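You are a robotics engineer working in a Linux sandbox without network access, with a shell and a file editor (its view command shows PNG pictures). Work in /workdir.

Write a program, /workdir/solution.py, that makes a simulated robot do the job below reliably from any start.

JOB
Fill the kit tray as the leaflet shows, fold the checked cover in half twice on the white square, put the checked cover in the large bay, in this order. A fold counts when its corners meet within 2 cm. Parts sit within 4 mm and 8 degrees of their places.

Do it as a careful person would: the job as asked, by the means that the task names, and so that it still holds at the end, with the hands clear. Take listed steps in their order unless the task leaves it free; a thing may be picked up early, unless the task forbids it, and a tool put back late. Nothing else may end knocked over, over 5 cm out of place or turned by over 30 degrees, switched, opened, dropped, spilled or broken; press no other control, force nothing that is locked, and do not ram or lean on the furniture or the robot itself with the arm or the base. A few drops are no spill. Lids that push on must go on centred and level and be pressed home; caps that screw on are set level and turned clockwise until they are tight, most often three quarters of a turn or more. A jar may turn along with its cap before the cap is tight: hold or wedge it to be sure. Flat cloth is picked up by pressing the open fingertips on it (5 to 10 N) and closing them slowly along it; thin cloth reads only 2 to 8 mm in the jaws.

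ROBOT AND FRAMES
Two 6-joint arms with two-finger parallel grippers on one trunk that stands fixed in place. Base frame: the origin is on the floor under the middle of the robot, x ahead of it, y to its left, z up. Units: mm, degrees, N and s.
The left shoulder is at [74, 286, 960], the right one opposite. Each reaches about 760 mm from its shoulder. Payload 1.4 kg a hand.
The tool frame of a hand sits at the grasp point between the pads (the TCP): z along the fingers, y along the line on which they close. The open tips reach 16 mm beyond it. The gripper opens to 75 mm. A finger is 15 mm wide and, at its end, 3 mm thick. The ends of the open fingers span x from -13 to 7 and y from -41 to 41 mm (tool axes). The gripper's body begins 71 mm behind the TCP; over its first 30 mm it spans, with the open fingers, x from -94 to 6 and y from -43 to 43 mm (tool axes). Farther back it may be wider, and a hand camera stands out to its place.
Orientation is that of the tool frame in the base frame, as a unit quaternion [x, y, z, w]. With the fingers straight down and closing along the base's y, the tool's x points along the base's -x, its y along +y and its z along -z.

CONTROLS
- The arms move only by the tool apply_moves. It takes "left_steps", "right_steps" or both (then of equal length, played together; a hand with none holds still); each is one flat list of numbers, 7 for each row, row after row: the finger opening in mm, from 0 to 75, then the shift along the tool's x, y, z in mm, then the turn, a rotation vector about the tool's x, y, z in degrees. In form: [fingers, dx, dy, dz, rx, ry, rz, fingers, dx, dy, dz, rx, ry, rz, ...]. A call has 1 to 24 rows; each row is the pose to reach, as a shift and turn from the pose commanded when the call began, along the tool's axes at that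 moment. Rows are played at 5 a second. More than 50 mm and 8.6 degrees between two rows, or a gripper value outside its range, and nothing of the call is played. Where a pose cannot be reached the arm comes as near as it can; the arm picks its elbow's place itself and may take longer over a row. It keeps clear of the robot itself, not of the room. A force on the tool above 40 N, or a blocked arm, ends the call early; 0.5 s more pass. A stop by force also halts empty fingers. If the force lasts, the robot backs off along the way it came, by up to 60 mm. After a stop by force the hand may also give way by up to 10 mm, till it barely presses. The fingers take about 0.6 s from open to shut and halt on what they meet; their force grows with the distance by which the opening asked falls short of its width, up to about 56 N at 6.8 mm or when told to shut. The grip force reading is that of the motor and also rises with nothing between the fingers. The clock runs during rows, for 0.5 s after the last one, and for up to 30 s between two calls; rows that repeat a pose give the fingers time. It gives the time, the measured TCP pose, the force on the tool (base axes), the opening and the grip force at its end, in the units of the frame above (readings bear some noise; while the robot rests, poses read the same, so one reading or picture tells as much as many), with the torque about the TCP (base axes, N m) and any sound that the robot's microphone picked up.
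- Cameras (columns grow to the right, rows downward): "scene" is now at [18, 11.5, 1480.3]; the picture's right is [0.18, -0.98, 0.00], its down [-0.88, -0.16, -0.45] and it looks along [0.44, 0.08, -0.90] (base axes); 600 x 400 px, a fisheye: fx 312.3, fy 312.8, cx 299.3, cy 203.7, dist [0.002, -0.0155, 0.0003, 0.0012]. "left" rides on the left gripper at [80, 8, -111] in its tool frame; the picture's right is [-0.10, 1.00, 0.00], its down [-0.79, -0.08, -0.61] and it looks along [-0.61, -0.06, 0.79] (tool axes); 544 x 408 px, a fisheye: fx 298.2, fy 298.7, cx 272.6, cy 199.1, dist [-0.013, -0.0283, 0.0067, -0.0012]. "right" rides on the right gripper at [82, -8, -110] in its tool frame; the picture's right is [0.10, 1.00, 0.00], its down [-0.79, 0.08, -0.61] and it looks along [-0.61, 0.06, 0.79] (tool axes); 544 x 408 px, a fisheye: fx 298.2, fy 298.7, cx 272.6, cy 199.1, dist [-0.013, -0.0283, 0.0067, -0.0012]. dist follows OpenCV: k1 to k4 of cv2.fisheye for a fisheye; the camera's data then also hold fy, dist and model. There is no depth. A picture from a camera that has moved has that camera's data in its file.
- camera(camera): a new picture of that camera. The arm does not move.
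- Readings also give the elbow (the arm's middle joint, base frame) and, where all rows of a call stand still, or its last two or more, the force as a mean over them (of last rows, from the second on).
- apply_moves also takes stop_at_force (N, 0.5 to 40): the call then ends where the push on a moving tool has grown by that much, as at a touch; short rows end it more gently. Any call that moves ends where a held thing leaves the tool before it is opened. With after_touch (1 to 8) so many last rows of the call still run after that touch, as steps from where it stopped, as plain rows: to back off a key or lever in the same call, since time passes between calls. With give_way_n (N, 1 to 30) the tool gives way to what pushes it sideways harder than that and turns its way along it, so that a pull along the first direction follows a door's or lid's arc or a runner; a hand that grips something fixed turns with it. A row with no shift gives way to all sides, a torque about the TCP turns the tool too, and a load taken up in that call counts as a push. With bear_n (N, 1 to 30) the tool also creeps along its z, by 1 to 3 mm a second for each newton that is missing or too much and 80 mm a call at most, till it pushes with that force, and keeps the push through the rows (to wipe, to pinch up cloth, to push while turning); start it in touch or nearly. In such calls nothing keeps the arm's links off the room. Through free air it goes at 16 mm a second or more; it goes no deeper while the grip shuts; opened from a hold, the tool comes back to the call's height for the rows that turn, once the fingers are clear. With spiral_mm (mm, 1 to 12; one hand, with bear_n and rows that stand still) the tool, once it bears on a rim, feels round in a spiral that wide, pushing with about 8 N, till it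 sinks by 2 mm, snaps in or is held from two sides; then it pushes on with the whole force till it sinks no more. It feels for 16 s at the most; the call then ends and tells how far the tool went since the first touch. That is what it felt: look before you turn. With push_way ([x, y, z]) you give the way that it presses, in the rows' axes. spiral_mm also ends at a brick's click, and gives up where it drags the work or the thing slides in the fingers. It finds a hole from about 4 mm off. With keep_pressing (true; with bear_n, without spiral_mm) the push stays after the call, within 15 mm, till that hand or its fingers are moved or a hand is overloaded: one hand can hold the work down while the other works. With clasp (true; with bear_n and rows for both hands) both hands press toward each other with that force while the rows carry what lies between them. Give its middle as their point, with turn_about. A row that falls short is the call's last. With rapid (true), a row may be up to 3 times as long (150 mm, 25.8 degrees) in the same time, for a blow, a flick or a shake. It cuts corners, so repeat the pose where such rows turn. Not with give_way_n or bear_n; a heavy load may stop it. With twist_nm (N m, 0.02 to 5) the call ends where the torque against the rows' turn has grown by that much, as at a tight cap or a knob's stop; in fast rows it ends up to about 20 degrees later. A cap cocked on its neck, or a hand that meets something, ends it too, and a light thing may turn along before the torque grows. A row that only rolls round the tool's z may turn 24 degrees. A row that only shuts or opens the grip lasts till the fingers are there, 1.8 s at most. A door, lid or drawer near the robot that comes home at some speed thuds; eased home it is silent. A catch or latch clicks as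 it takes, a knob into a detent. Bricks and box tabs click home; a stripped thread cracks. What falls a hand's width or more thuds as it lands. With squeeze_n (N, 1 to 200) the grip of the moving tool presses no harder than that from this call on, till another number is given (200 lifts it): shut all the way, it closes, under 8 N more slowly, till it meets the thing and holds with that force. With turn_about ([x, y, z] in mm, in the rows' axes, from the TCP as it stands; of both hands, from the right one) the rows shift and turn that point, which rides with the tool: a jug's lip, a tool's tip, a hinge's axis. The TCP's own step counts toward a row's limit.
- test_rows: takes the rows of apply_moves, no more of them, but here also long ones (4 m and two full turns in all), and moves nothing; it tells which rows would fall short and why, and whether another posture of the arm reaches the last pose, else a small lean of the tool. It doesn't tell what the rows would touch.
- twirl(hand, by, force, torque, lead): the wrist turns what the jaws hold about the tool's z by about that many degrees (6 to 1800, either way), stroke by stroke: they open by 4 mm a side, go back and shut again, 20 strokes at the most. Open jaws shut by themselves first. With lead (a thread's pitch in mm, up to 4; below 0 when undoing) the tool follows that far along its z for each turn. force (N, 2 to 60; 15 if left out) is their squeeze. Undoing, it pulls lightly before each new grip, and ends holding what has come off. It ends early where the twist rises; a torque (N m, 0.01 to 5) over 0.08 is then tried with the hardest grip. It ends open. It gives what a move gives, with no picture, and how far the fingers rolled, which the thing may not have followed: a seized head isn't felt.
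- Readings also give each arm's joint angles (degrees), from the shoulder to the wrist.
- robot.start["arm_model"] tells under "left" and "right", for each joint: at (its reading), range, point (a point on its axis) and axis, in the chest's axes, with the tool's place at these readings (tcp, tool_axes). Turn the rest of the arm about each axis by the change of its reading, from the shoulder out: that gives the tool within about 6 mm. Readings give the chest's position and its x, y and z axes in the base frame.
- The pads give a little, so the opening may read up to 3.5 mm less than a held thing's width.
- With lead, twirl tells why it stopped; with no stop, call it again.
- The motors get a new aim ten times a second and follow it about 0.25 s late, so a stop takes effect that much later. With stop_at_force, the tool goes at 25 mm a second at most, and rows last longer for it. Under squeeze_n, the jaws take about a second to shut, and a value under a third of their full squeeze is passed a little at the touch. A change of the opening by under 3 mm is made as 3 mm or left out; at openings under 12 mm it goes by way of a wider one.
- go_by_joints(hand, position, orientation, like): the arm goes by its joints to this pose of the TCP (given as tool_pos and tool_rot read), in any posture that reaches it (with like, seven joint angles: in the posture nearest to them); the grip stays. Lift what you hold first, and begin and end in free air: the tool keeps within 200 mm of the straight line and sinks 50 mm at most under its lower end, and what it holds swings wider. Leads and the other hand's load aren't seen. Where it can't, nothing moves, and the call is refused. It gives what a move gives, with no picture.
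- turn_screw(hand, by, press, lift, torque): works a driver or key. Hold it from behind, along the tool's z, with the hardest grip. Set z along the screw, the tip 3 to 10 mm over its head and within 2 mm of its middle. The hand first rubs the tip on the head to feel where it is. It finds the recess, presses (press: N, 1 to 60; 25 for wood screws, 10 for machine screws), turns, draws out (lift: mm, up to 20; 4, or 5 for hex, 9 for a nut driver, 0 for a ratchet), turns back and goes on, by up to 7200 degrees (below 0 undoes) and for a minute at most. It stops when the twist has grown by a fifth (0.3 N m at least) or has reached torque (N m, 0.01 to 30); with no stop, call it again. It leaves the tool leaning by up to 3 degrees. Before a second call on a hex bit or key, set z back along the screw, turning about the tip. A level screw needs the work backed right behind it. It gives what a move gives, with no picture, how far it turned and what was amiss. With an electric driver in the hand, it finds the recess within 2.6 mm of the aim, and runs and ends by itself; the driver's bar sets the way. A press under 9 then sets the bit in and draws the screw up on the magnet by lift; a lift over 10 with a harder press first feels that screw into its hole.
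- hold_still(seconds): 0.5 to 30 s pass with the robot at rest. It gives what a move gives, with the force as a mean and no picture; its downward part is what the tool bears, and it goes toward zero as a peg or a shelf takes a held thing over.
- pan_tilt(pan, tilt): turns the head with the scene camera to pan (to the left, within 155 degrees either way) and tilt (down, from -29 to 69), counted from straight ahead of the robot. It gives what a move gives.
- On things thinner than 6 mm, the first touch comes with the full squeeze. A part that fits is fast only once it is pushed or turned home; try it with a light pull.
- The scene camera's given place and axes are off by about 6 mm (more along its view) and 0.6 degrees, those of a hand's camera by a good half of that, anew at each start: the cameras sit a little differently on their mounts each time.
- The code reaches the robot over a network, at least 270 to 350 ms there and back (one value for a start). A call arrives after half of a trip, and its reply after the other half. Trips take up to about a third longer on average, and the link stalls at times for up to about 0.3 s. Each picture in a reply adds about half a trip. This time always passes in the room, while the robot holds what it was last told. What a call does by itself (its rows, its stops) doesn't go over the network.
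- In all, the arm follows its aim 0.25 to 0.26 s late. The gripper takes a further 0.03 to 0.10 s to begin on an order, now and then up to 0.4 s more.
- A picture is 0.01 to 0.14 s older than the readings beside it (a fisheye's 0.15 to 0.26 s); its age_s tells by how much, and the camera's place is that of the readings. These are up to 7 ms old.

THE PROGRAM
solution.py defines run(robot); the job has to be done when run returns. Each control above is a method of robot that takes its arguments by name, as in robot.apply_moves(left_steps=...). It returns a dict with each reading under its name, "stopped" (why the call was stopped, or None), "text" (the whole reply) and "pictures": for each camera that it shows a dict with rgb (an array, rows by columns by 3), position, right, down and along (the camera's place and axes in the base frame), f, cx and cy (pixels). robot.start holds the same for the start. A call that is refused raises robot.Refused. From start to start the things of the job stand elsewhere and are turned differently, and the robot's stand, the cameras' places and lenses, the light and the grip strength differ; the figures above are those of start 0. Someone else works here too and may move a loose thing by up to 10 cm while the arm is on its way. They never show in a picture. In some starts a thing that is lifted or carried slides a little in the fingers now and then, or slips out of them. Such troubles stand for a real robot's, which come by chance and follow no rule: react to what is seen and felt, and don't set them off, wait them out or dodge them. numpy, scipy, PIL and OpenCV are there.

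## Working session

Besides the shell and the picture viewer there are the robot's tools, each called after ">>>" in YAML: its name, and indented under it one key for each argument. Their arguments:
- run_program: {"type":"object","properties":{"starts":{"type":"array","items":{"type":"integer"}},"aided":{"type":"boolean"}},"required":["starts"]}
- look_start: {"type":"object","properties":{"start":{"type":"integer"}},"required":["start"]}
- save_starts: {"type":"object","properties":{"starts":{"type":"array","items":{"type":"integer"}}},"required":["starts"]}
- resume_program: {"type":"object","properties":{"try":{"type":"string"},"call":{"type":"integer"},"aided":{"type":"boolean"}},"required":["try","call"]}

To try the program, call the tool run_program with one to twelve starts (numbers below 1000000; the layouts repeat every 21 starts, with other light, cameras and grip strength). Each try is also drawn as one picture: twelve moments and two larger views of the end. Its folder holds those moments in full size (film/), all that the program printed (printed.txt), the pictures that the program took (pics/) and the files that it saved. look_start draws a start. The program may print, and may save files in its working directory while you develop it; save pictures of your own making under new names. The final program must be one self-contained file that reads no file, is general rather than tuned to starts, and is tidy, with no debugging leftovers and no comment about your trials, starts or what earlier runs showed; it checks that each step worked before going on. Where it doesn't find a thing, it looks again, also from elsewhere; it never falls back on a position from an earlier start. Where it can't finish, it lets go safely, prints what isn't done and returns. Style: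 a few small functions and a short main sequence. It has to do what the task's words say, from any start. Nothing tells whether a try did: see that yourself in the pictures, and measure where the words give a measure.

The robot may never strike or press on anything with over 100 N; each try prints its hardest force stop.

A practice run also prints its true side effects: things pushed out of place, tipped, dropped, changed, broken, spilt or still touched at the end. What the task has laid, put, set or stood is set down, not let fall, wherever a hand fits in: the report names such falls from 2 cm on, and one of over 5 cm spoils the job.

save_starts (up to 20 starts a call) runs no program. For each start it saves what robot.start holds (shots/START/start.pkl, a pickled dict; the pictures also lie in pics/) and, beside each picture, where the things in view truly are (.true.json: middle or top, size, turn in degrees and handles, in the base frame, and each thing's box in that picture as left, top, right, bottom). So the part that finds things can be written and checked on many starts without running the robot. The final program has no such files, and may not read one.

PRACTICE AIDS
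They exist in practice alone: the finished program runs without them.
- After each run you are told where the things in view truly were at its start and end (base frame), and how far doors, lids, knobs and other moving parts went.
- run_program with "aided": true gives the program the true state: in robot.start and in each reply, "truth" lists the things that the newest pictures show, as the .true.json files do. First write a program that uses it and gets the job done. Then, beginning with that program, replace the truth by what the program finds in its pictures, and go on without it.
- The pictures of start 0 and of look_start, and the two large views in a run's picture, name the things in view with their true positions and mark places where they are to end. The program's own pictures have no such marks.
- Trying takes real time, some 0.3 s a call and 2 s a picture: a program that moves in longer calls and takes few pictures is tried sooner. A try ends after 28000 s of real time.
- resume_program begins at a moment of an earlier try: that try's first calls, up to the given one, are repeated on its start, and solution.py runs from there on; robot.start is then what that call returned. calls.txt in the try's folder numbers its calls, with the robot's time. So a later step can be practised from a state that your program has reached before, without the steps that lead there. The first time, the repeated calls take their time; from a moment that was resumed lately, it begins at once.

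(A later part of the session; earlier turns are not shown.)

```bash
cd /workdir; ls; wc -l src/*; cat src/h_cloth.py
```

```text
__pycache__
bak
dev
exp
m.png
m1.png
m2.png
pics
runs
shots
solution.py
src
start0
tools_show.py
  111 src/a_geometry.py
  319 src/b_vision.py
   53 src/c_cover.py
  136 src/c_parts.py
  106 src/d_bench.py
  252 src/e_arm.py
   57 src/f_calibrate.py
  275 src/g_kit.py
  342 src/h_cloth.py
   72 src/z_main.py
 1723 total


# ---------------------------------------------------------------- moves on cloth

def tip_pose(spot, r):
    """The tool's pose, turned by r, at which the lowest part of the shut fingertips is at spot."""
    return spot - np.clip(-40 * r[..., 2:, 0], -7, 7) * r[..., 0] - 15.5 * r[..., 2], r


def pad_pose(spot, r, opening=0.0):
    """The tool's pose, rolled on its side by r, at which the end of the lower pad is at spot."""
    return spot - 15.5 * r[:, 2] + np.sign(r[2, 1]) * r[:, 1] * opening / 2, r


def rolled(way, roll, tilt):
    """The hand with its camera toward the robot, tilted outward, and rolled so that its fingers lean toward way."""
    return turn(np.cross(way, UP) * roll) @ facing(heading(way) - 90 * np.sign(way[1]), tilt)


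def leaning(arm, p, r):
    """The joint angles for the pose, leant outward about the fingertips no more than the arm's reach needs."""
    way = heading(p - arm.base)
    rs = about(2, way) @ about(1, -np.arange(0, 56, 2)) @ about(2, -way) @ r
    qs = arm.angles(p + 15.5 * (r - rs)[..., 2], rs)
    return qs[in_range(qs, 4).argmax()]


def between(keys, step):
    """Rows at most step apart on the straight lines through the keys."""
    keys = np.array(keys, float)
    return [row for a, b in zip(keys, keys[1:]) for row in np.linspace(a, b, int(norm(b - a) / step) + 2)[1:]]


def trace(arm, poses, opening=None, rest=1):
    arm.follow([leaning(arm, *pose) for pose in poses], opening, rest, learn=False)


def carry(poses, step, rest=2):
    """Take the hands, in step with each other, in straight lines to their poses."""
    count = max(len(arm.line(*pose, step)) for arm, pose in poses.items())
    aims = {arm: arm.aims([arm.angles(*x) for x in arm.line(*pose, count=count)]) for arm, pose in poses.items()}
    play({arm: rows + rows[-1:] * rest for arm, rows in aims.items()}, {})


def hover(poses, opening):
    for arm, (p, r) in list(poses.items())[::-1]:
        arm.travel(leaning(arm, p + 55 * UP, r), opening=opening)


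def press(poses, force):
    """Come down from the hover and press the fingertips on the cloth. Gives the aims that keep them pressed."""
    carry({arm: (p + 14 * UP, r) for arm, (p, r) in poses.items()}, 15)
    aims = {}
    for arm, (p, r) in poses.items():
        arm.settle(p + 7 * UP, r, 1.5, 2)
        path = [arm.angles(p + height * UP, r) for height in (3, 1, 0)]
        rows = arm.aims(path)
        aims[arm] = rows + [rows[-1] + share * strain(path[-1], -force * UP) for share in (0.5, 1, 1)]
    play(aims, {})
    return {arm: rows[-1] for arm, rows in aims.items()}


def close_slowly(aims, width=0.0):
    """Close the fingers to width while the arms keep their aims; cloth that gives makes the robot stop on the way."""
    for _ in range(4):
        start = max(min(arm.width, arm.opening) for arm in aims)
        widths = np.maximum(width, np.arange(start - 4, min(start, width) - 12, -4))
        if not play({arm: [aim] * len(widths) for arm, aim in aims.items()}, dict.fromkeys(aims, widths))['stopped']:
            break


def holding(arms):
    return all(0.8 < arm.width < 12 for arm in arms)


def let_go(arms):
    """Open the upright fingers by and by and draw them up out of the cloth."""
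    poses = {arm: arm.pose() for arm in arms}
    play({arm: arm.aims([leaning(arm, p + height * UP, r) for height in (0, 0, 1, 5, 20, 45, 85, 85)])
          for arm, (p, r) in poses.items()}, {arm: [arm.width + gap for gap in (4, 10, 18, 22)] for arm in arms})


def gather(arm, p, r, toward, opening, amount, force):
    """Press the open fingertips on all layers, and draw the one toward the other so that a low tent rises between."""
    hover({arm: (p, r)}, opening)
    press({arm: (p, r)}, force)
    q = arm.angles(p, r)
    moving = arm.angles(p + 20 * toward, r) - q
    extra = arm.friction(q, np.where(abs(moving) > 0.5, np.sign(moving), arm.way)) + strain(q, -force * UP)
    for _ in range(3):
        shut = np.minimum(min(amount, opening), np.arange(opening - min(arm.width, opening) + 4, amount + 12, 4))
        if not play({arm: [arm.angles(p + toward * s / 2, r) + extra for s in shut]}, {arm: opening - shut})['stopped']:
            break
    stands, axes = arm.pose()
    return toward * (toward @ (stands + 15.5 * axes[:, 2] - p - 15.5 * r[:, 2]))


def slide_under(arm, mouth, way, r, opening, depth):
    """Slide the lower finger along the table into the tent's mouth."""
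    def pose(ahead, height):
        return pad_pose(mouth + ahead * way + height * UP, r, opening)
    arm.travel(leaning(arm, *pose(-30, 50)), opening=opening)
    trace(arm, [pose(-30, height) for height in (38, 26, 14)])
    arm.settle(*pose(-22, 6), 1.5, 3)
    trace(arm, [pose(-22, height) for height in (2, -2, -6)], rest=2)
    level = (arm.pose()[0] - pose(-22, 0)[0])[2]
    trace(arm, [pose(ahead, level - 1.5) for ahead in np.arange(-18, depth + 4, 4)], rest=2)
    NOTE('in', arm, aim=pose(depth, 0), level=level)
    return level


def shut_on(arm, spot, r):
    """Shut the rolled hand so that the upper finger comes down on the lower one, which rises to spot."""
    widths = np.linspace(arm.opening, 0, 9)[1:]
    aims = arm.aims([arm.angles(*pad_pose(spot - 10 * UP * width / arm.opening, r, width)) for width in widths])
    play({arm: aims}, {arm: widths})
    close_slowly({arm: aims[-1]})
    return holding([arm])


def slide_out(arm, way, reach):
    """Open the rolled hand and draw its lower finger out from under the cloth, toward way by reach at most."""
    p, r = arm.pose()
    steps = [(0, 0, 6), (0, -2, 12), (0, -3, 18), (.1, -3, 22), (.3, -2, 22), (.55, 1, 22), (.8, 9, 22), (1, 35, 22),
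             (1, 80, 22)]
    trace(arm, [pad_pose(p + 15.5 * r[:, 2] + share * reach * way + height * UP, r, width - 2)
                for share, height, width in steps], [width for *_, width in steps])


# ---------------------------------------------------------------- the first fold

def holds(arm, spots, ridges, skews=range(-36, 49, 12)):
    """Ways to pinch up a ridge at the first spot and take it through the others: cost, poses and joint angles.

    The hand leans outward no more than the arm's reach needs, at the first spot with its jaws level."""
    skew, flip = np.array(list(product(skews, (0, 180)))).T[..., None, None]
    spots, leans = np.array(spots)[:, None], np.arange(0, 53, 4)
    yaw = np.array(ridges)[:, None] + flip + skew
    way = np.where(np.arange(len(spots))[:, None] > 0, heading(spots - arm.base), yaw)
    p, r = tip_pose(spots, about(2, way) @ about(1, -leans) @ about(2, -way) @ facing(yaw))
    qs = arm.angles(p + 4 * UP, r)
    usable = in_range(qs, 4)
    found = []
    for k in np.flatnonzero(usable.any(2).all(1)):
        least = k, np.arange(len(spots)), usable[k].argmax(1)
        slant = leans[least[2]]
        if abs(np.diff(qs[least], axis=0)).max() < 120 and all(arm.reaches(q) and arm.room(q, 40.0) > 1 for q in qs[least]):
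            found.append(((skew[k].item() / 15) ** 2 + (slant[0] / 25) ** 2 + (slant.max() / 40) ** 2,
                          list(zip(p[least], r[least])), [arm.balls(q) for q in qs[least]]))
    return found


def plan_first_fold(bench, corners, grips):
    """The cost and the poses by which both hands take the cover up across its middle and trail it down double."""
    ridge, span, plans = heading(grips[0] - grips[1]), norm(grips[0] - grips[1]), [(np.inf, None)]
    for x, aside in product((365, 385, 345, 325, 305), (20, -10)):
        if x < bench.square[0] - 105 or x + 175 > bench.leaflet[0] + LEAFLET[0, 0]:
            continue
        options = []
        for arm, grip, side in zip(bench.arms, grips, (1, -1)):
            end = at([x - 68, bench.square[1] + aside + side * span / 2])
            run = [end + [ahead, 0, height] for ahead, height in ((232, 166), (180, 135), (128, 105), (0, 6))]
            options.append(holds(arm, [grip, grip + 168 * UP, *run], [ridge] * 2 + [90] * 4))
        plans += [(a[0] + b[0] + abs(x - 365) / 60 + (aside < 0) * 0.3, dict(zip(bench.arms, (a[1], b[1]))))
                  for a, b in product(*options) if all(gap_between(*pair) > 22 for pair in zip(a[2], b[2]))]
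    return min(plans, key=lambda plan: plan[0])


def side_grips(corners, cover=None):
    """Where to pinch the flat cover: just inside the middles of its left and right edge."""
    a, b, c, d = max((np.roll(corners, k, 0) for k in range(4)), key=lambda k: (k[1] - k[0])[0])
    ahead = unit(b - a + c - d)
    left, middle = np.cross(UP, ahead), corners.mean(0) + ahead
    return [(cover.crossing(middle, side * left) if cover else middle + 151 * side * left) - 14 * side * left for side in (1, -1)]


def drag_nearer(bench, cover):
    """Draw the flat cover toward the right arm, under the left hand's fingertips."""
    arm = bench.arms[0]
    shift = at(bench.square) + [-30, -25, 0] - cover.middle
    corner = max(cover.corners, key=lambda corner: corner @ unit(shift))
    p, r = tip_pose(corner + 45 * unit(cover.middle - corner), facing(heading(shift) + 90))
    hover({arm: (p, r)}, 30.0)
    press({arm: (p, r)}, 6.0)
    path = [arm.angles(spot, r) for spot in between([p, p + shift], 6)]
    play({arm: [aim + strain(q, -6 * UP + 3 * unit(shift)) for aim, q in zip(arm.aims(path), path)]}, {})
    trace(arm, [(arm.pose()[0] + height * UP, r) for height in (3, 15, 45, 80)])


def fold_first(bench, plan):
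    grip, lifted, start, *run = [dict(zip(plan, poses)) for poses in zip(*plan.values())]
    hover(grip, 40.0)
    close_slowly(press(grip, 7.0))
    held = holding(plan)
    if held:
        carry({arm: (p + 30 * UP, r) for arm, (p, r) in grip.items()}, 10)
        held = holding(plan)
    if held:
        carry(lifted, 13, rest=3)
        carry(start, 25, rest=5)
        for poses in run:
            carry(poses, 12, rest=2 * (poses is run[-1]))
    else:
        carry({arm: (p + 5 * UP, r) for arm, (p, r) in grip.items()}, 10)
    let_go(plan)
    return held


# ---------------------------------------------------------------- the second fold and the way to the bay

DEPTH = 18.0  # how far in from its end the folded cover is gripped


def far_side(cover):
    """The folded cover's far left and far right corner, where its edges lie open, and the way out to that side."""
    near, far = (sorted(pair, key=lambda corner: -corner[1])
                 for pair in cover.corners[cover.corners[:, 0].argsort()].reshape(2, 2, 3))
    return far[0], far[1], np.cross(UP, unit(far[1] - far[0] + near[1] - near[0]))


def least_tilt(arm, keys, way):
    """The outward tilt at which the rolled hand best reaches all keys (spot, roll)."""
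    def misfit(tilt):
        qs = [arm.angles(*pad_pose(spot, rolled(way, roll, tilt), 30.0)) for spot, roll in keys]
        return sum(not arm.reaches(q, margin) for q in qs for margin in (-4, 0, 3, 6))
    return min(range(0, 41, 4), key=misfit)


def sweep(arm, keys, way, tilt, step=9.0, rest=1):
    """Take the shut fingertips through the keys (spot, roll)."""
    rows = between([(*spot, roll * 2) for spot, roll in keys], step)
    trace(arm, [pad_pose(row[:3], rolled(way, row[3] / 2, tilt)) for row in rows], rest=rest)


def raise_tent(arm, mouth, way, out):
    """Leave a low tent in the strip's end, that runs from mouth along way. Gives where its mouth has come to be."""
    p, r = upright(arm, mouth + DEPTH * way + 2 * UP, way)
    aside = gather(arm, p, r, -out, 66.0, 24.0, 14.0)
    arm.move(p + aside + 9 * UP, r, rest=2)
    trace(arm, [(p + aside + height * UP, r) for height in (12, 20, 35, 55, 80)])
    return mouth + aside + P.shift2 * out


def end_of(cover, side):
    """The middle of the cover's left (1) or right (-1) end, the way in from there, and the way to its far side."""
    left, right, out = far_side(cover)
    way = side * np.cross(out, UP)
    return cover.crossing((left + right) / 2 - 76 * out, -way), way, out


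def fold_second(bench, cover):
    """Take the strip's left end by a tent, draw it clear of the tray and turn it over onto the right end."""
    arm = bench.arms[0]
    mouth, way, out = end_of(cover, 1)
    end = end_of(cover, -1)[0]
    pull = max(0.0, bench.square[1] - 45 - end[1])
    tilt = least_tilt(arm, [(mouth - 20 * way + 5 * UP, 60), (mouth + (DEPTH - pull) * way + 15 * UP, 50),
                            (end - (DEPTH + pull) * way + 14 * UP, -50)], way)
    mouth = raise_tent(arm, mouth, way, out)
    start = mouth + (DEPTH - pull) * way + 15 * UP
    NOTE('tent2', arm, tilt=tilt, mouth=mouth)
    slide_under(arm, mouth, way, rolled(way, 60, tilt), 40.0, DEPTH)
    if not shut_on(arm, mouth + DEPTH * way + 15 * UP, rolled(way, 60, tilt)):
        slide_out(arm, -way, 45)
        return False
    NOTE('shut2', arm)
    sweep(arm, [(mouth + DEPTH * way + 15 * UP, 60), (start + 15 * UP, 50)], way, tilt, rest=2)
    end, inward, out = end_of(Cover(bench.look(park=False), bench.square), -1)
    goal = end + DEPTH * inward + P.outward * out + P.land * UP
    NOTE('pulled', arm, goal=goal, start=start)
    arc = P.arc
    sweep(arm, [(start + share * (goal - start) + height * UP, roll) for share, height, roll in arc], way, tilt)
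    NOTE('over', arm)
    held = holding([arm])
    slide_out(arm, way, 45)
    return held


def upright(arm, spot, way):
    """The fingertips on spot with the jaws level, leaning along way no more than the arm's reach needs."""
    poses = [tip_pose(spot, facing(heading(way), tilt)) for tilt in range(0, 45, 4)]
    return next((pose for pose in poses if arm.angles(*pose)[2] > 48), poses[-1])


def lift_corner(arm, near, way, out, inside):
    """Pinch the cover over its creased edge at near, and lift it there so that its end becomes a ramp."""
    opening = inside + P.outside
    p, r = tip_pose(near + (inside - opening / 2) * out + 1.5 * UP, facing(heading(-way), 25))
    r = turn(np.cross(out, UP) * np.degrees(P.drop / opening)) @ r
    gather(arm, p, r, out, opening, opening + 8, 10.0)
    p = p + out * opening / 2
    trace(arm, [(p + height * UP, r) for height in np.arange(4, P.lift + 1, 8)], rest=2)
    return p, r


def take_stack(bench, cover):
    """The left hand lifts the stack's near right corner; the right one goes under its open end there and grips it."""
    helper, arm = bench.arms
    mouth, way, out = end_of(cover, -1)
    near = cover.crossing(cover.crossing(mouth + 40 * way - 45 * out, -way) + P.at * way, -out)
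    p, r = lift_corner(helper, near, way, out, P.inside)
    mouth = near + (P.inside + P.behind) * out - P.at * way
    tilt = least_tilt(arm, [(mouth - 25 * way + 5 * UP, 60), (mouth + DEPTH * way + 200 * UP, 20)], way)
    hand, grip = rolled(way, 60, tilt), mouth + P.depth3 * way + P.along * out
    peek = pad_pose(mouth - 50 * way + 20 * out + 25 * UP, hand, P.gap3)
    arm.travel(leaning(arm, peek[0] + 40 * UP, hand), opening=P.gap3)
    arm.move(*peek, rest=3)
    NOTE('peek3', arm, mouth=mouth, way=way, out=out, w=helper.width)
    arm.settle(*pad_pose(mouth - 22 * way + 4 * UP, hand, P.gap3), 1.5, 3)
    trace(arm, [pad_pose(mouth + ahead * way + 3 * UP, hand, P.gap3) for ahead in np.arange(-18, P.depth3 + 2, 4)], rest=2)
    NOTE('in3', arm)
    carry({helper: (p - P.pull * out + P.low * UP, r), arm: pad_pose(grip + 5 * UP, hand, P.gap3)}, 5)
    NOTE('on3', arm)
    shut_on(arm, grip + P.rise3 * UP, hand)
    NOTE('held3', arm)
    let_go([helper])
    helper.park()
    return grip, way, tilt


def stow(bench, cover):
    """Take the stack by its open end and trail it into the bay."""
    arm = bench.arms[1]
    grip, way, tilt = take_stack(bench, cover)
    NOTE('shut3', arm, tilt=tilt)
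    sweep(arm, [(grip + ahead * way + height * UP, roll) for ahead, height, roll in
                ((0, 15, 60), (14, 45, 35), (42, 80, 15), (70, 120, 10), (70, 160, 10), (50, 215, 10))], way, tilt, 12, rest=2)
    NOTE('hang3', arm)
    way, length = about(2, bench.tray[2] + P.yaw)[:, 1], 150 - P.depth3
    bay = placed(np.array([75 - P.inset3, -65, FLOOR]), bench.tray)
    keys = [(bay + ahead * way + height * UP, roll) for ahead, height, roll in P.lay(length)]
    tilt = least_tilt(arm, keys[-2:], way)
    arm.follow([leaning(arm, *pose) for pose in arm.line(*pad_pose(keys[0][0], rolled(way, keys[0][1], tilt)), 25)], rest=4)
    sweep(arm, keys[:4], way, tilt)
    NOTE('mid3', arm)
    sweep(arm, keys[3:], way, tilt)
    NOTE('laid3', arm, tilt=tilt)
    held = holding([arm])
    p, r = arm.pose()
    steps = [(0, 0, 6), (0, 0, 12), (0, 1, 18), (6, 6, 20), (14, 16, 20), (22, 30, 20), (30, 50, 20), (35, 90, 20)]
    trace(arm, [(p - back * way + height * UP, r) for back, height, _ in steps], [width for *_, width in steps])
    return held
```

```bash
cd /workdir; cat src/z_main.py; cat dev/full.sh dev/build.sh; cat exp/full.py; cat exp/common.py exp/clothlib.py
```

```text
# ---------------------------------------------------------------- the job

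def find_fixtures(bench):
    for pan, tilt in ((0, 60), (0, 54), (-10, 64), (10, 57)):
        bench.robot.pan_tilt(pan=pan, tilt=tilt)
        bench.robot.hold_still(seconds=1)
        view = bench.look()
        try:
            tray, square, bench.leaflet = scan_table(view)
        except Trouble:
            continue
        bench.head_error, bench.tray, bench.square = level_head(view, tray, square)
        return
    raise Trouble('the tray or the white square is not in sight')


def set_up(bench):
    for side in SHOULDER:
        Arm(bench.robot, side, bench).reset_aim()
    for arm in bench.arms:
        arm.park()
    find_fixtures(bench)
    for arm in bench.arms[::-1]:
        for _ in range(3):
            known = calibrate(arm, bench.tray)
            before, bench.tray = bench.tray, place_tray(bench.look())
            if known and norm(bench.tray - before) < 3:
                break
        else:
            raise Trouble(f'the {arm.side} arm could not be calibrated')


def fold_cover(bench):
    play({arm: [solve(*arm.sent)] for arm in bench.arms}, {}, squeeze_n=200)
    for _ in range(7):
        cover = Cover(bench.look(), bench.square)
        NOTE('cover', bench, cover=cover)
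        if cover.folds() == 2:
            return
        if cover.folds() == 1:
            fold_second(bench, cover)
        elif cover.folds() == 0:
            plan = plan_first_fold(bench, cover.corners, side_grips(cover.corners, cover))[1]
            fold_first(bench, plan) if plan else drag_nearer(bench, cover)
        else:
            raise Trouble('the cover does not lie neatly')
    raise Trouble('the cover could not be folded')


def stow_cover(bench):
    for _ in range(3):
        bench.tray = place_tray(bench.look())
        if stow(bench, Cover(bench.look(), bench.square)):
            return
    raise Trouble('the cover could not be laid in the bay')


def run(robot):
    bench = Bench(robot)
    steps = [('find the things', set_up), ('fill the tray', fill_tray), ('fold the cover', fold_cover),
             ('lay the cover in the bay', stow_cover)]
    try:
        while steps:
            steps[0][1](bench)
            steps.pop(0)
            NOTE('stage', bench, left=len(steps))
    except (Trouble, robot.Refused) as trouble:
        print(f'Stopped: {trouble}. Not done: ' + ', '.join(name for name, _ in steps) + '.')
    for arm in bench.arms:
        arm.park()
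#!/bin/bash
cd /workdir; cat src/z_main.py exp/common.py exp/clothlib.py exp/kitlib.py exp/full.py > /tmp/m.py; dev/build.sh /tmp/m.py; echo ${1:-0} > /tmp/variant
#!/bin/bash
# usage: build.sh main.py
cd /workdir; cat src/[a-y]_*.py ${1:-src/z_main.py} > solution.py; python3 -m py_compile solution.py && wc -l solution.py
_kit_note=NOTE
QUIET=[1]
def NOTE(tag,A,**kw):
    if tag=='part': save_state(A.robot,A,kw['part'].name.split()[0],T=TT[0]) if kw['part'].name in('pincushion','button tin') else 0; return
    if tag=='stage':
        name={3:'ready',2:'filled',1:'folded',0:'end'}[kw['left']]
        if name in('ready','end'):
            A.look(); r=shot(A.robot,'scene',what=name); b=tlist(r,'large bay')
            if b and name=='ready': TT[0]=np.array([*(np.array(b[0]['top'][:2])+[0,65]),0]); SHIFT[0]=(A.tray-TT[0])*[1,1,0]
            c=tlist(r,'checked cover')
            if b and c and name=='end': print('\n=>',stack(np.array(c[0]['own_corners']),c[0]),'in bay',I(np.array(c[0]['corners'])-b[0]['top']))
        if name!='end': print(); save_state(A.robot,A,name,T=TT[0])
    elif tag=='cover':
        c=kw['cover']; k,t=truth(A.robot,'cover')
        print('\ncover',c.folds(),I(c.sides),'%.2f'%c.filled,I((c.middle-at(A.square))[:2]),*([I((k[[0,1]]-k[[3,2]])[:,:2])] if c.folds()==1 else [stack(k,t)] if c.folds()==2 else []),end=' ')
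        if c.folds()==1: save_state(A.robot,A,'strip',T=TT[0])
    elif tag=='check':
        p=kw['part']; LOG.append(dict(what=tag,side=A.side,pic=pic(kw['view']),name=p.name,foot=kw['seat'],up=UP,pose=A.pose()))
        c=[t for t in A.robot.truth or [] if t['name'].split()[-1]==p.name.split()[-1] and 'centre' in t]; c=min(c,key=lambda t:norm(t['centre']-p.foot)) if c else {}; print('',I(c.get('foot_top_z',[0])[0]),end='')
        print(' chk %.2f'%kw['score'],I(kw['off']),kw['count'],*([I(wrap(A.bench.tray[2]-90-p.lettering))] if p.labelled else []),end='')
    elif tag=='off': LOG[-1]['off']=kw; print(' |',*I(kw['off']),end='')
    elif tag=='released': print(' home',int(kw['home']),end='')
    elif QUIET[0] and tag in('mid3','in'): pass
    elif QUIET[0] and tag in('tent2','pulled','over','peek3','in3','on3','held3','hang3','laid3'):
        r=handshot(A,tag); LOG[-1]['kw']=kw
        if tag in('peek3','in3','on3'): print(tag,'F',I(A.force),'gap %.0f'%LOG[-1]['apart'],*([I(A.q)] if tag=='in3' else []),end=' ')
    elif QUIET[0] and tag in('shut2','shut3'): r=handshot(A,tag); LOG[-1]['kw']=kw; print(tag,A.width,end=' ')
    else: _kit_note(tag,A,**kw)
TT=[np.zeros(3)]
STAGES=dict(ready=1,pincushion=1,button=1,filled=2,strip=2,folded=3)
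def run(robot):
  try:
    robot=Spy(robot); steps=[set_up,fill_tray,fold_cover,stow_cover]; first=0
    if robot.start['t']>1:
        import json
        run_,name,last,a=eval(open('/tmp/resume').read())[variant()]; a and apply(a)
        bench,X=load_state(robot,run_,name); TT[0]=X['T']; first=STAGES[name]
    else: bench=Bench(robot); last=4
    BENCH[0]=bench
    try:
        for k in range(first,last):
            if k==1 and __import__('os').path.exists('/tmp/nokit'): continue
            steps[k](bench); NOTE('stage',bench,left=3-k)
    except Trouble as e: print('\nSTOPPED',e)
    for A in bench.arms: A.park()
    print('calls',robot.n)
  finally: save()


import pickle, time
np.set_printoptions(precision=1,suppress=True,linewidth=200)
LOG=[]
def save(): pickle.dump(LOG,open('log.pkl','wb'))
def shot(robot,cam,**kw):
    r=robot.camera(camera=cam); LOG.append(dict(side=cam,pic=r['pictures'][cam],truth=r.get('truth'),**kw)); return r
def tlist(r,name): return [t for t in r.get('truth') or [] if t['name']==name]
def setup(robot,sides=('right','left'),true_frame=False):
    bench=Bench(robot); arms={s:Arm(robot,s,bench) for s in ('left','right')}
    for A in arms.values(): A.reset_aim(); A.park()
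    robot.pan_tilt(pan=0,tilt=60); robot.hold_still(seconds=1)
    r=shot(robot,'scene',what='first'); v=View(r['pictures']['scene'])
    tray,square,bench.leaflet=scan_table(v)
    x,bench.tray,bench.square=level_head(v,tray,square)
    bench.head_error=x
    T=np.array([*(np.array(tlist(r,'large bay')[0]['top'][:2])+[0,65]),0])
    LOG.append(dict(what='frame',tray=bench.tray,T=T,fix=x,square=bench.square))
    0 and print('tray',bench.tray-T,'square',bench.square[:2]-tlist(r,'white square')[0]['top'][:2],bench.square[2].round(1))
    if true_frame: bench.tray=T
    for s in sides:
        ok=calibrate(arms[s],bench.tray); arms[s].park(); ok or print(s,ok,arms[s].errors)
    return bench,arms,r,T,x
class Spy:
    def __init__(s,robot): s.robot=robot; s.start=robot.start; s.Refused=robot.Refused; s.n=0
    def __getattr__(s,name):
        f=getattr(s.robot,name)
        def call(**kw):
            import inspect
            s.n+=1; r=f(**kw); t=r.get('text','')
            if name=='camera': s.truth=r.get('truth')
            if 'held thing' in (r.get('stopped') or '') and BENCH[0] and any(len(A.load) for A in BENCH[0].arms): print(' LEFT',s.n,end='')
            if name!='test_rows' and ('reach' in t or (r.get('stopped') and 'held thing' not in r['stopped']) or 'sound' in t):
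                print('##',s.n,'>'.join(x.function for x in inspect.stack()[1:6][::-1]),(r.get('stopped') or '')[:90],[l[-110:] for l in t.split('\n') if 'reach' in l or 'sound' in l])
            return r
        return call
def save_state(robot,bench,name,**extra):
    robot.hold_still(seconds=.5)
    S=dict(bench={k:v for k,v in bench.__dict__.items() if k not in('robot','arms','parts','view')},parts=[(p.foot,p.up,p.lettering) for p in bench.parts],seated=[p.seated for p in bench.parts],arms=[{k:v for k,v in A.__dict__.items() if k not in('robot','bench','reply')} for A in bench.arms],extra=extra)
    pickle.dump(S,open(f'state_{name}.pkl','wb')); print(' [%s@%d]'%(name,robot.n),end='')
def load_state(robot,run,name):
    S=pickle.load(open(f'/workdir/runs/{run}/state_{name}.pkl','rb'))
    bench=Bench(robot); bench.__dict__.update(S['bench']); bench.parts=kit()
    for p,v in zip(bench.parts,S.get('parts',[])): p.foot,p.up,p.lettering=v
    for p,v in zip(bench.parts,S.get('seated',[])): p.seated=v
    for d in S['arms']:
        A=Arm.__new__(Arm); A.unsure=True; A.__dict__.update(d); A.robot,A.bench=robot,bench; A.read(robot.start); bench.arms.append(A)
    if 'T' in S['extra']: SHIFT[0]=(bench.tray-S['extra']['T'])*[1,1,0]
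    return bench,S['extra']
SHIFT=[0]; BENCH=[0]
class P:
    scrape=-1.5; open2=66.; amount2=24.; shift2=5
    aside=0; skew=0; swing=0; short=0; land=14; mid=18; tent_force=14.; inset=76.; outward=0; beyond=0; top=48; inset3=70.; depth3=20.; in3=42.; tilt3=15; gap3=44.; rise3=18; open3=66.; amount3=24.; shift3=11; held=0; first3=12
    lay=staticmethod(lambda n:[(85,n+75,0),(68,n+12,0),(38,n-18,0),(5,n-50,0),(-25,n-82,5),(75-n+4,20,20),(75-n,14,30)])
    shift2=0; outward=8; arc=[(0, 0, 50), (0.06, 15, 37), (0.2, 33, 6), (0.45, 33, -50), (0.8, 30, -50), (1, 0, -50)]
    inside=26; outside=12; drop=3.5; lift=60; at=20; behind=26; along=15; pull=15; low=30; gap3=66.; yaw=-3; rise3=15; inset3=62; depth3=22
def truth(robot,tag):
    r=shot(robot,'scene',what=tag); c=tlist(r,'checked cover')
    if not c: return np.zeros((4,3)),None
    return np.array(c[0]['own_corners'])+SHIFT[0],c[0]
def handshot(A,tag):
    return shot(A.robot,A.side,what=tag,qs=[B.q for B in A.bench.arms],force=A.force,apart=gap_between(*[B.balls(B.q,round(B.width)) for B in A.bench.arms]),campose=A.camera_pose(),pose=A.pose(),width=A.width)
def variant():
    import os
    n=int(open('/tmp/variant').read()) if os.path.exists('/tmp/variant') else 0
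    open('/tmp/variant','w').write(str(n+1)); return n
def I(a): return np.round(a).astype(int).tolist()
def stack(k,c=None):
    "x,y of the corners relative to the far right one of the flat cover: top static, inner moved, outer moved"
    d=(k[[1,0,3]]-k[2])[:,:2]
    return '%s max %.0f'%(I(d),norm(k[:,None]-k).max())+(' top %d open %.2f'%(c['top_z']-740,c['lies_open']) if c else '')
def NOTE(tag,A,**kw):
    r=handshot(A,tag); c=tlist(r,'checked cover'); p,R=A.pose(); tip=p+15.5*R[:,2]
    LOG[-1]['kw']=kw
    k=np.array(c[0]['own_corners'])+SHIFT[0] if c else None
    if tag in('g3','tent3') and c: print(' ',tag,stack(k),end='')
    if tag in('shut2','pulled','over','hang3','laid3') and c: print(' ',tag,A.width,'corners-tip',I((k-tip)[[0,3] if tag in('shut2','pulled') else [0,3,1,2]]),end='')
    if tag in('peek3','in3','on3','held3','shut3'): print(' ',tag,kw.get('w',A.width),stack(k) if c else '',I(k[2]-tip) if c and tag=='shut3' else '')
    if tag=='pinched' and c: print('corner err',I(kw['corner']-k[0]),'swing %.0f cost %.1f'%(kw['swing'],kw['cost']),A.width,end='')
    if tag=='fetched' and c: print(' fetched',A.width,stack(k),I(k[0]-tip))
    if tag=='in': print(' in',I(p-kw['aim'][0]),'lvl %.1f'%kw['level'],end='')
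    if 'tilt' in kw: print(' tilt',kw['tilt'],end='')
    if tag=='pulled' and c: print(' goal-k',I((kw['goal']-k[[1,2]])[:,:2]))
def apply(v):
    print(v)
    for k,x in v.items(): setattr(P,k,staticmethod(x) if callable(x) else x)
```

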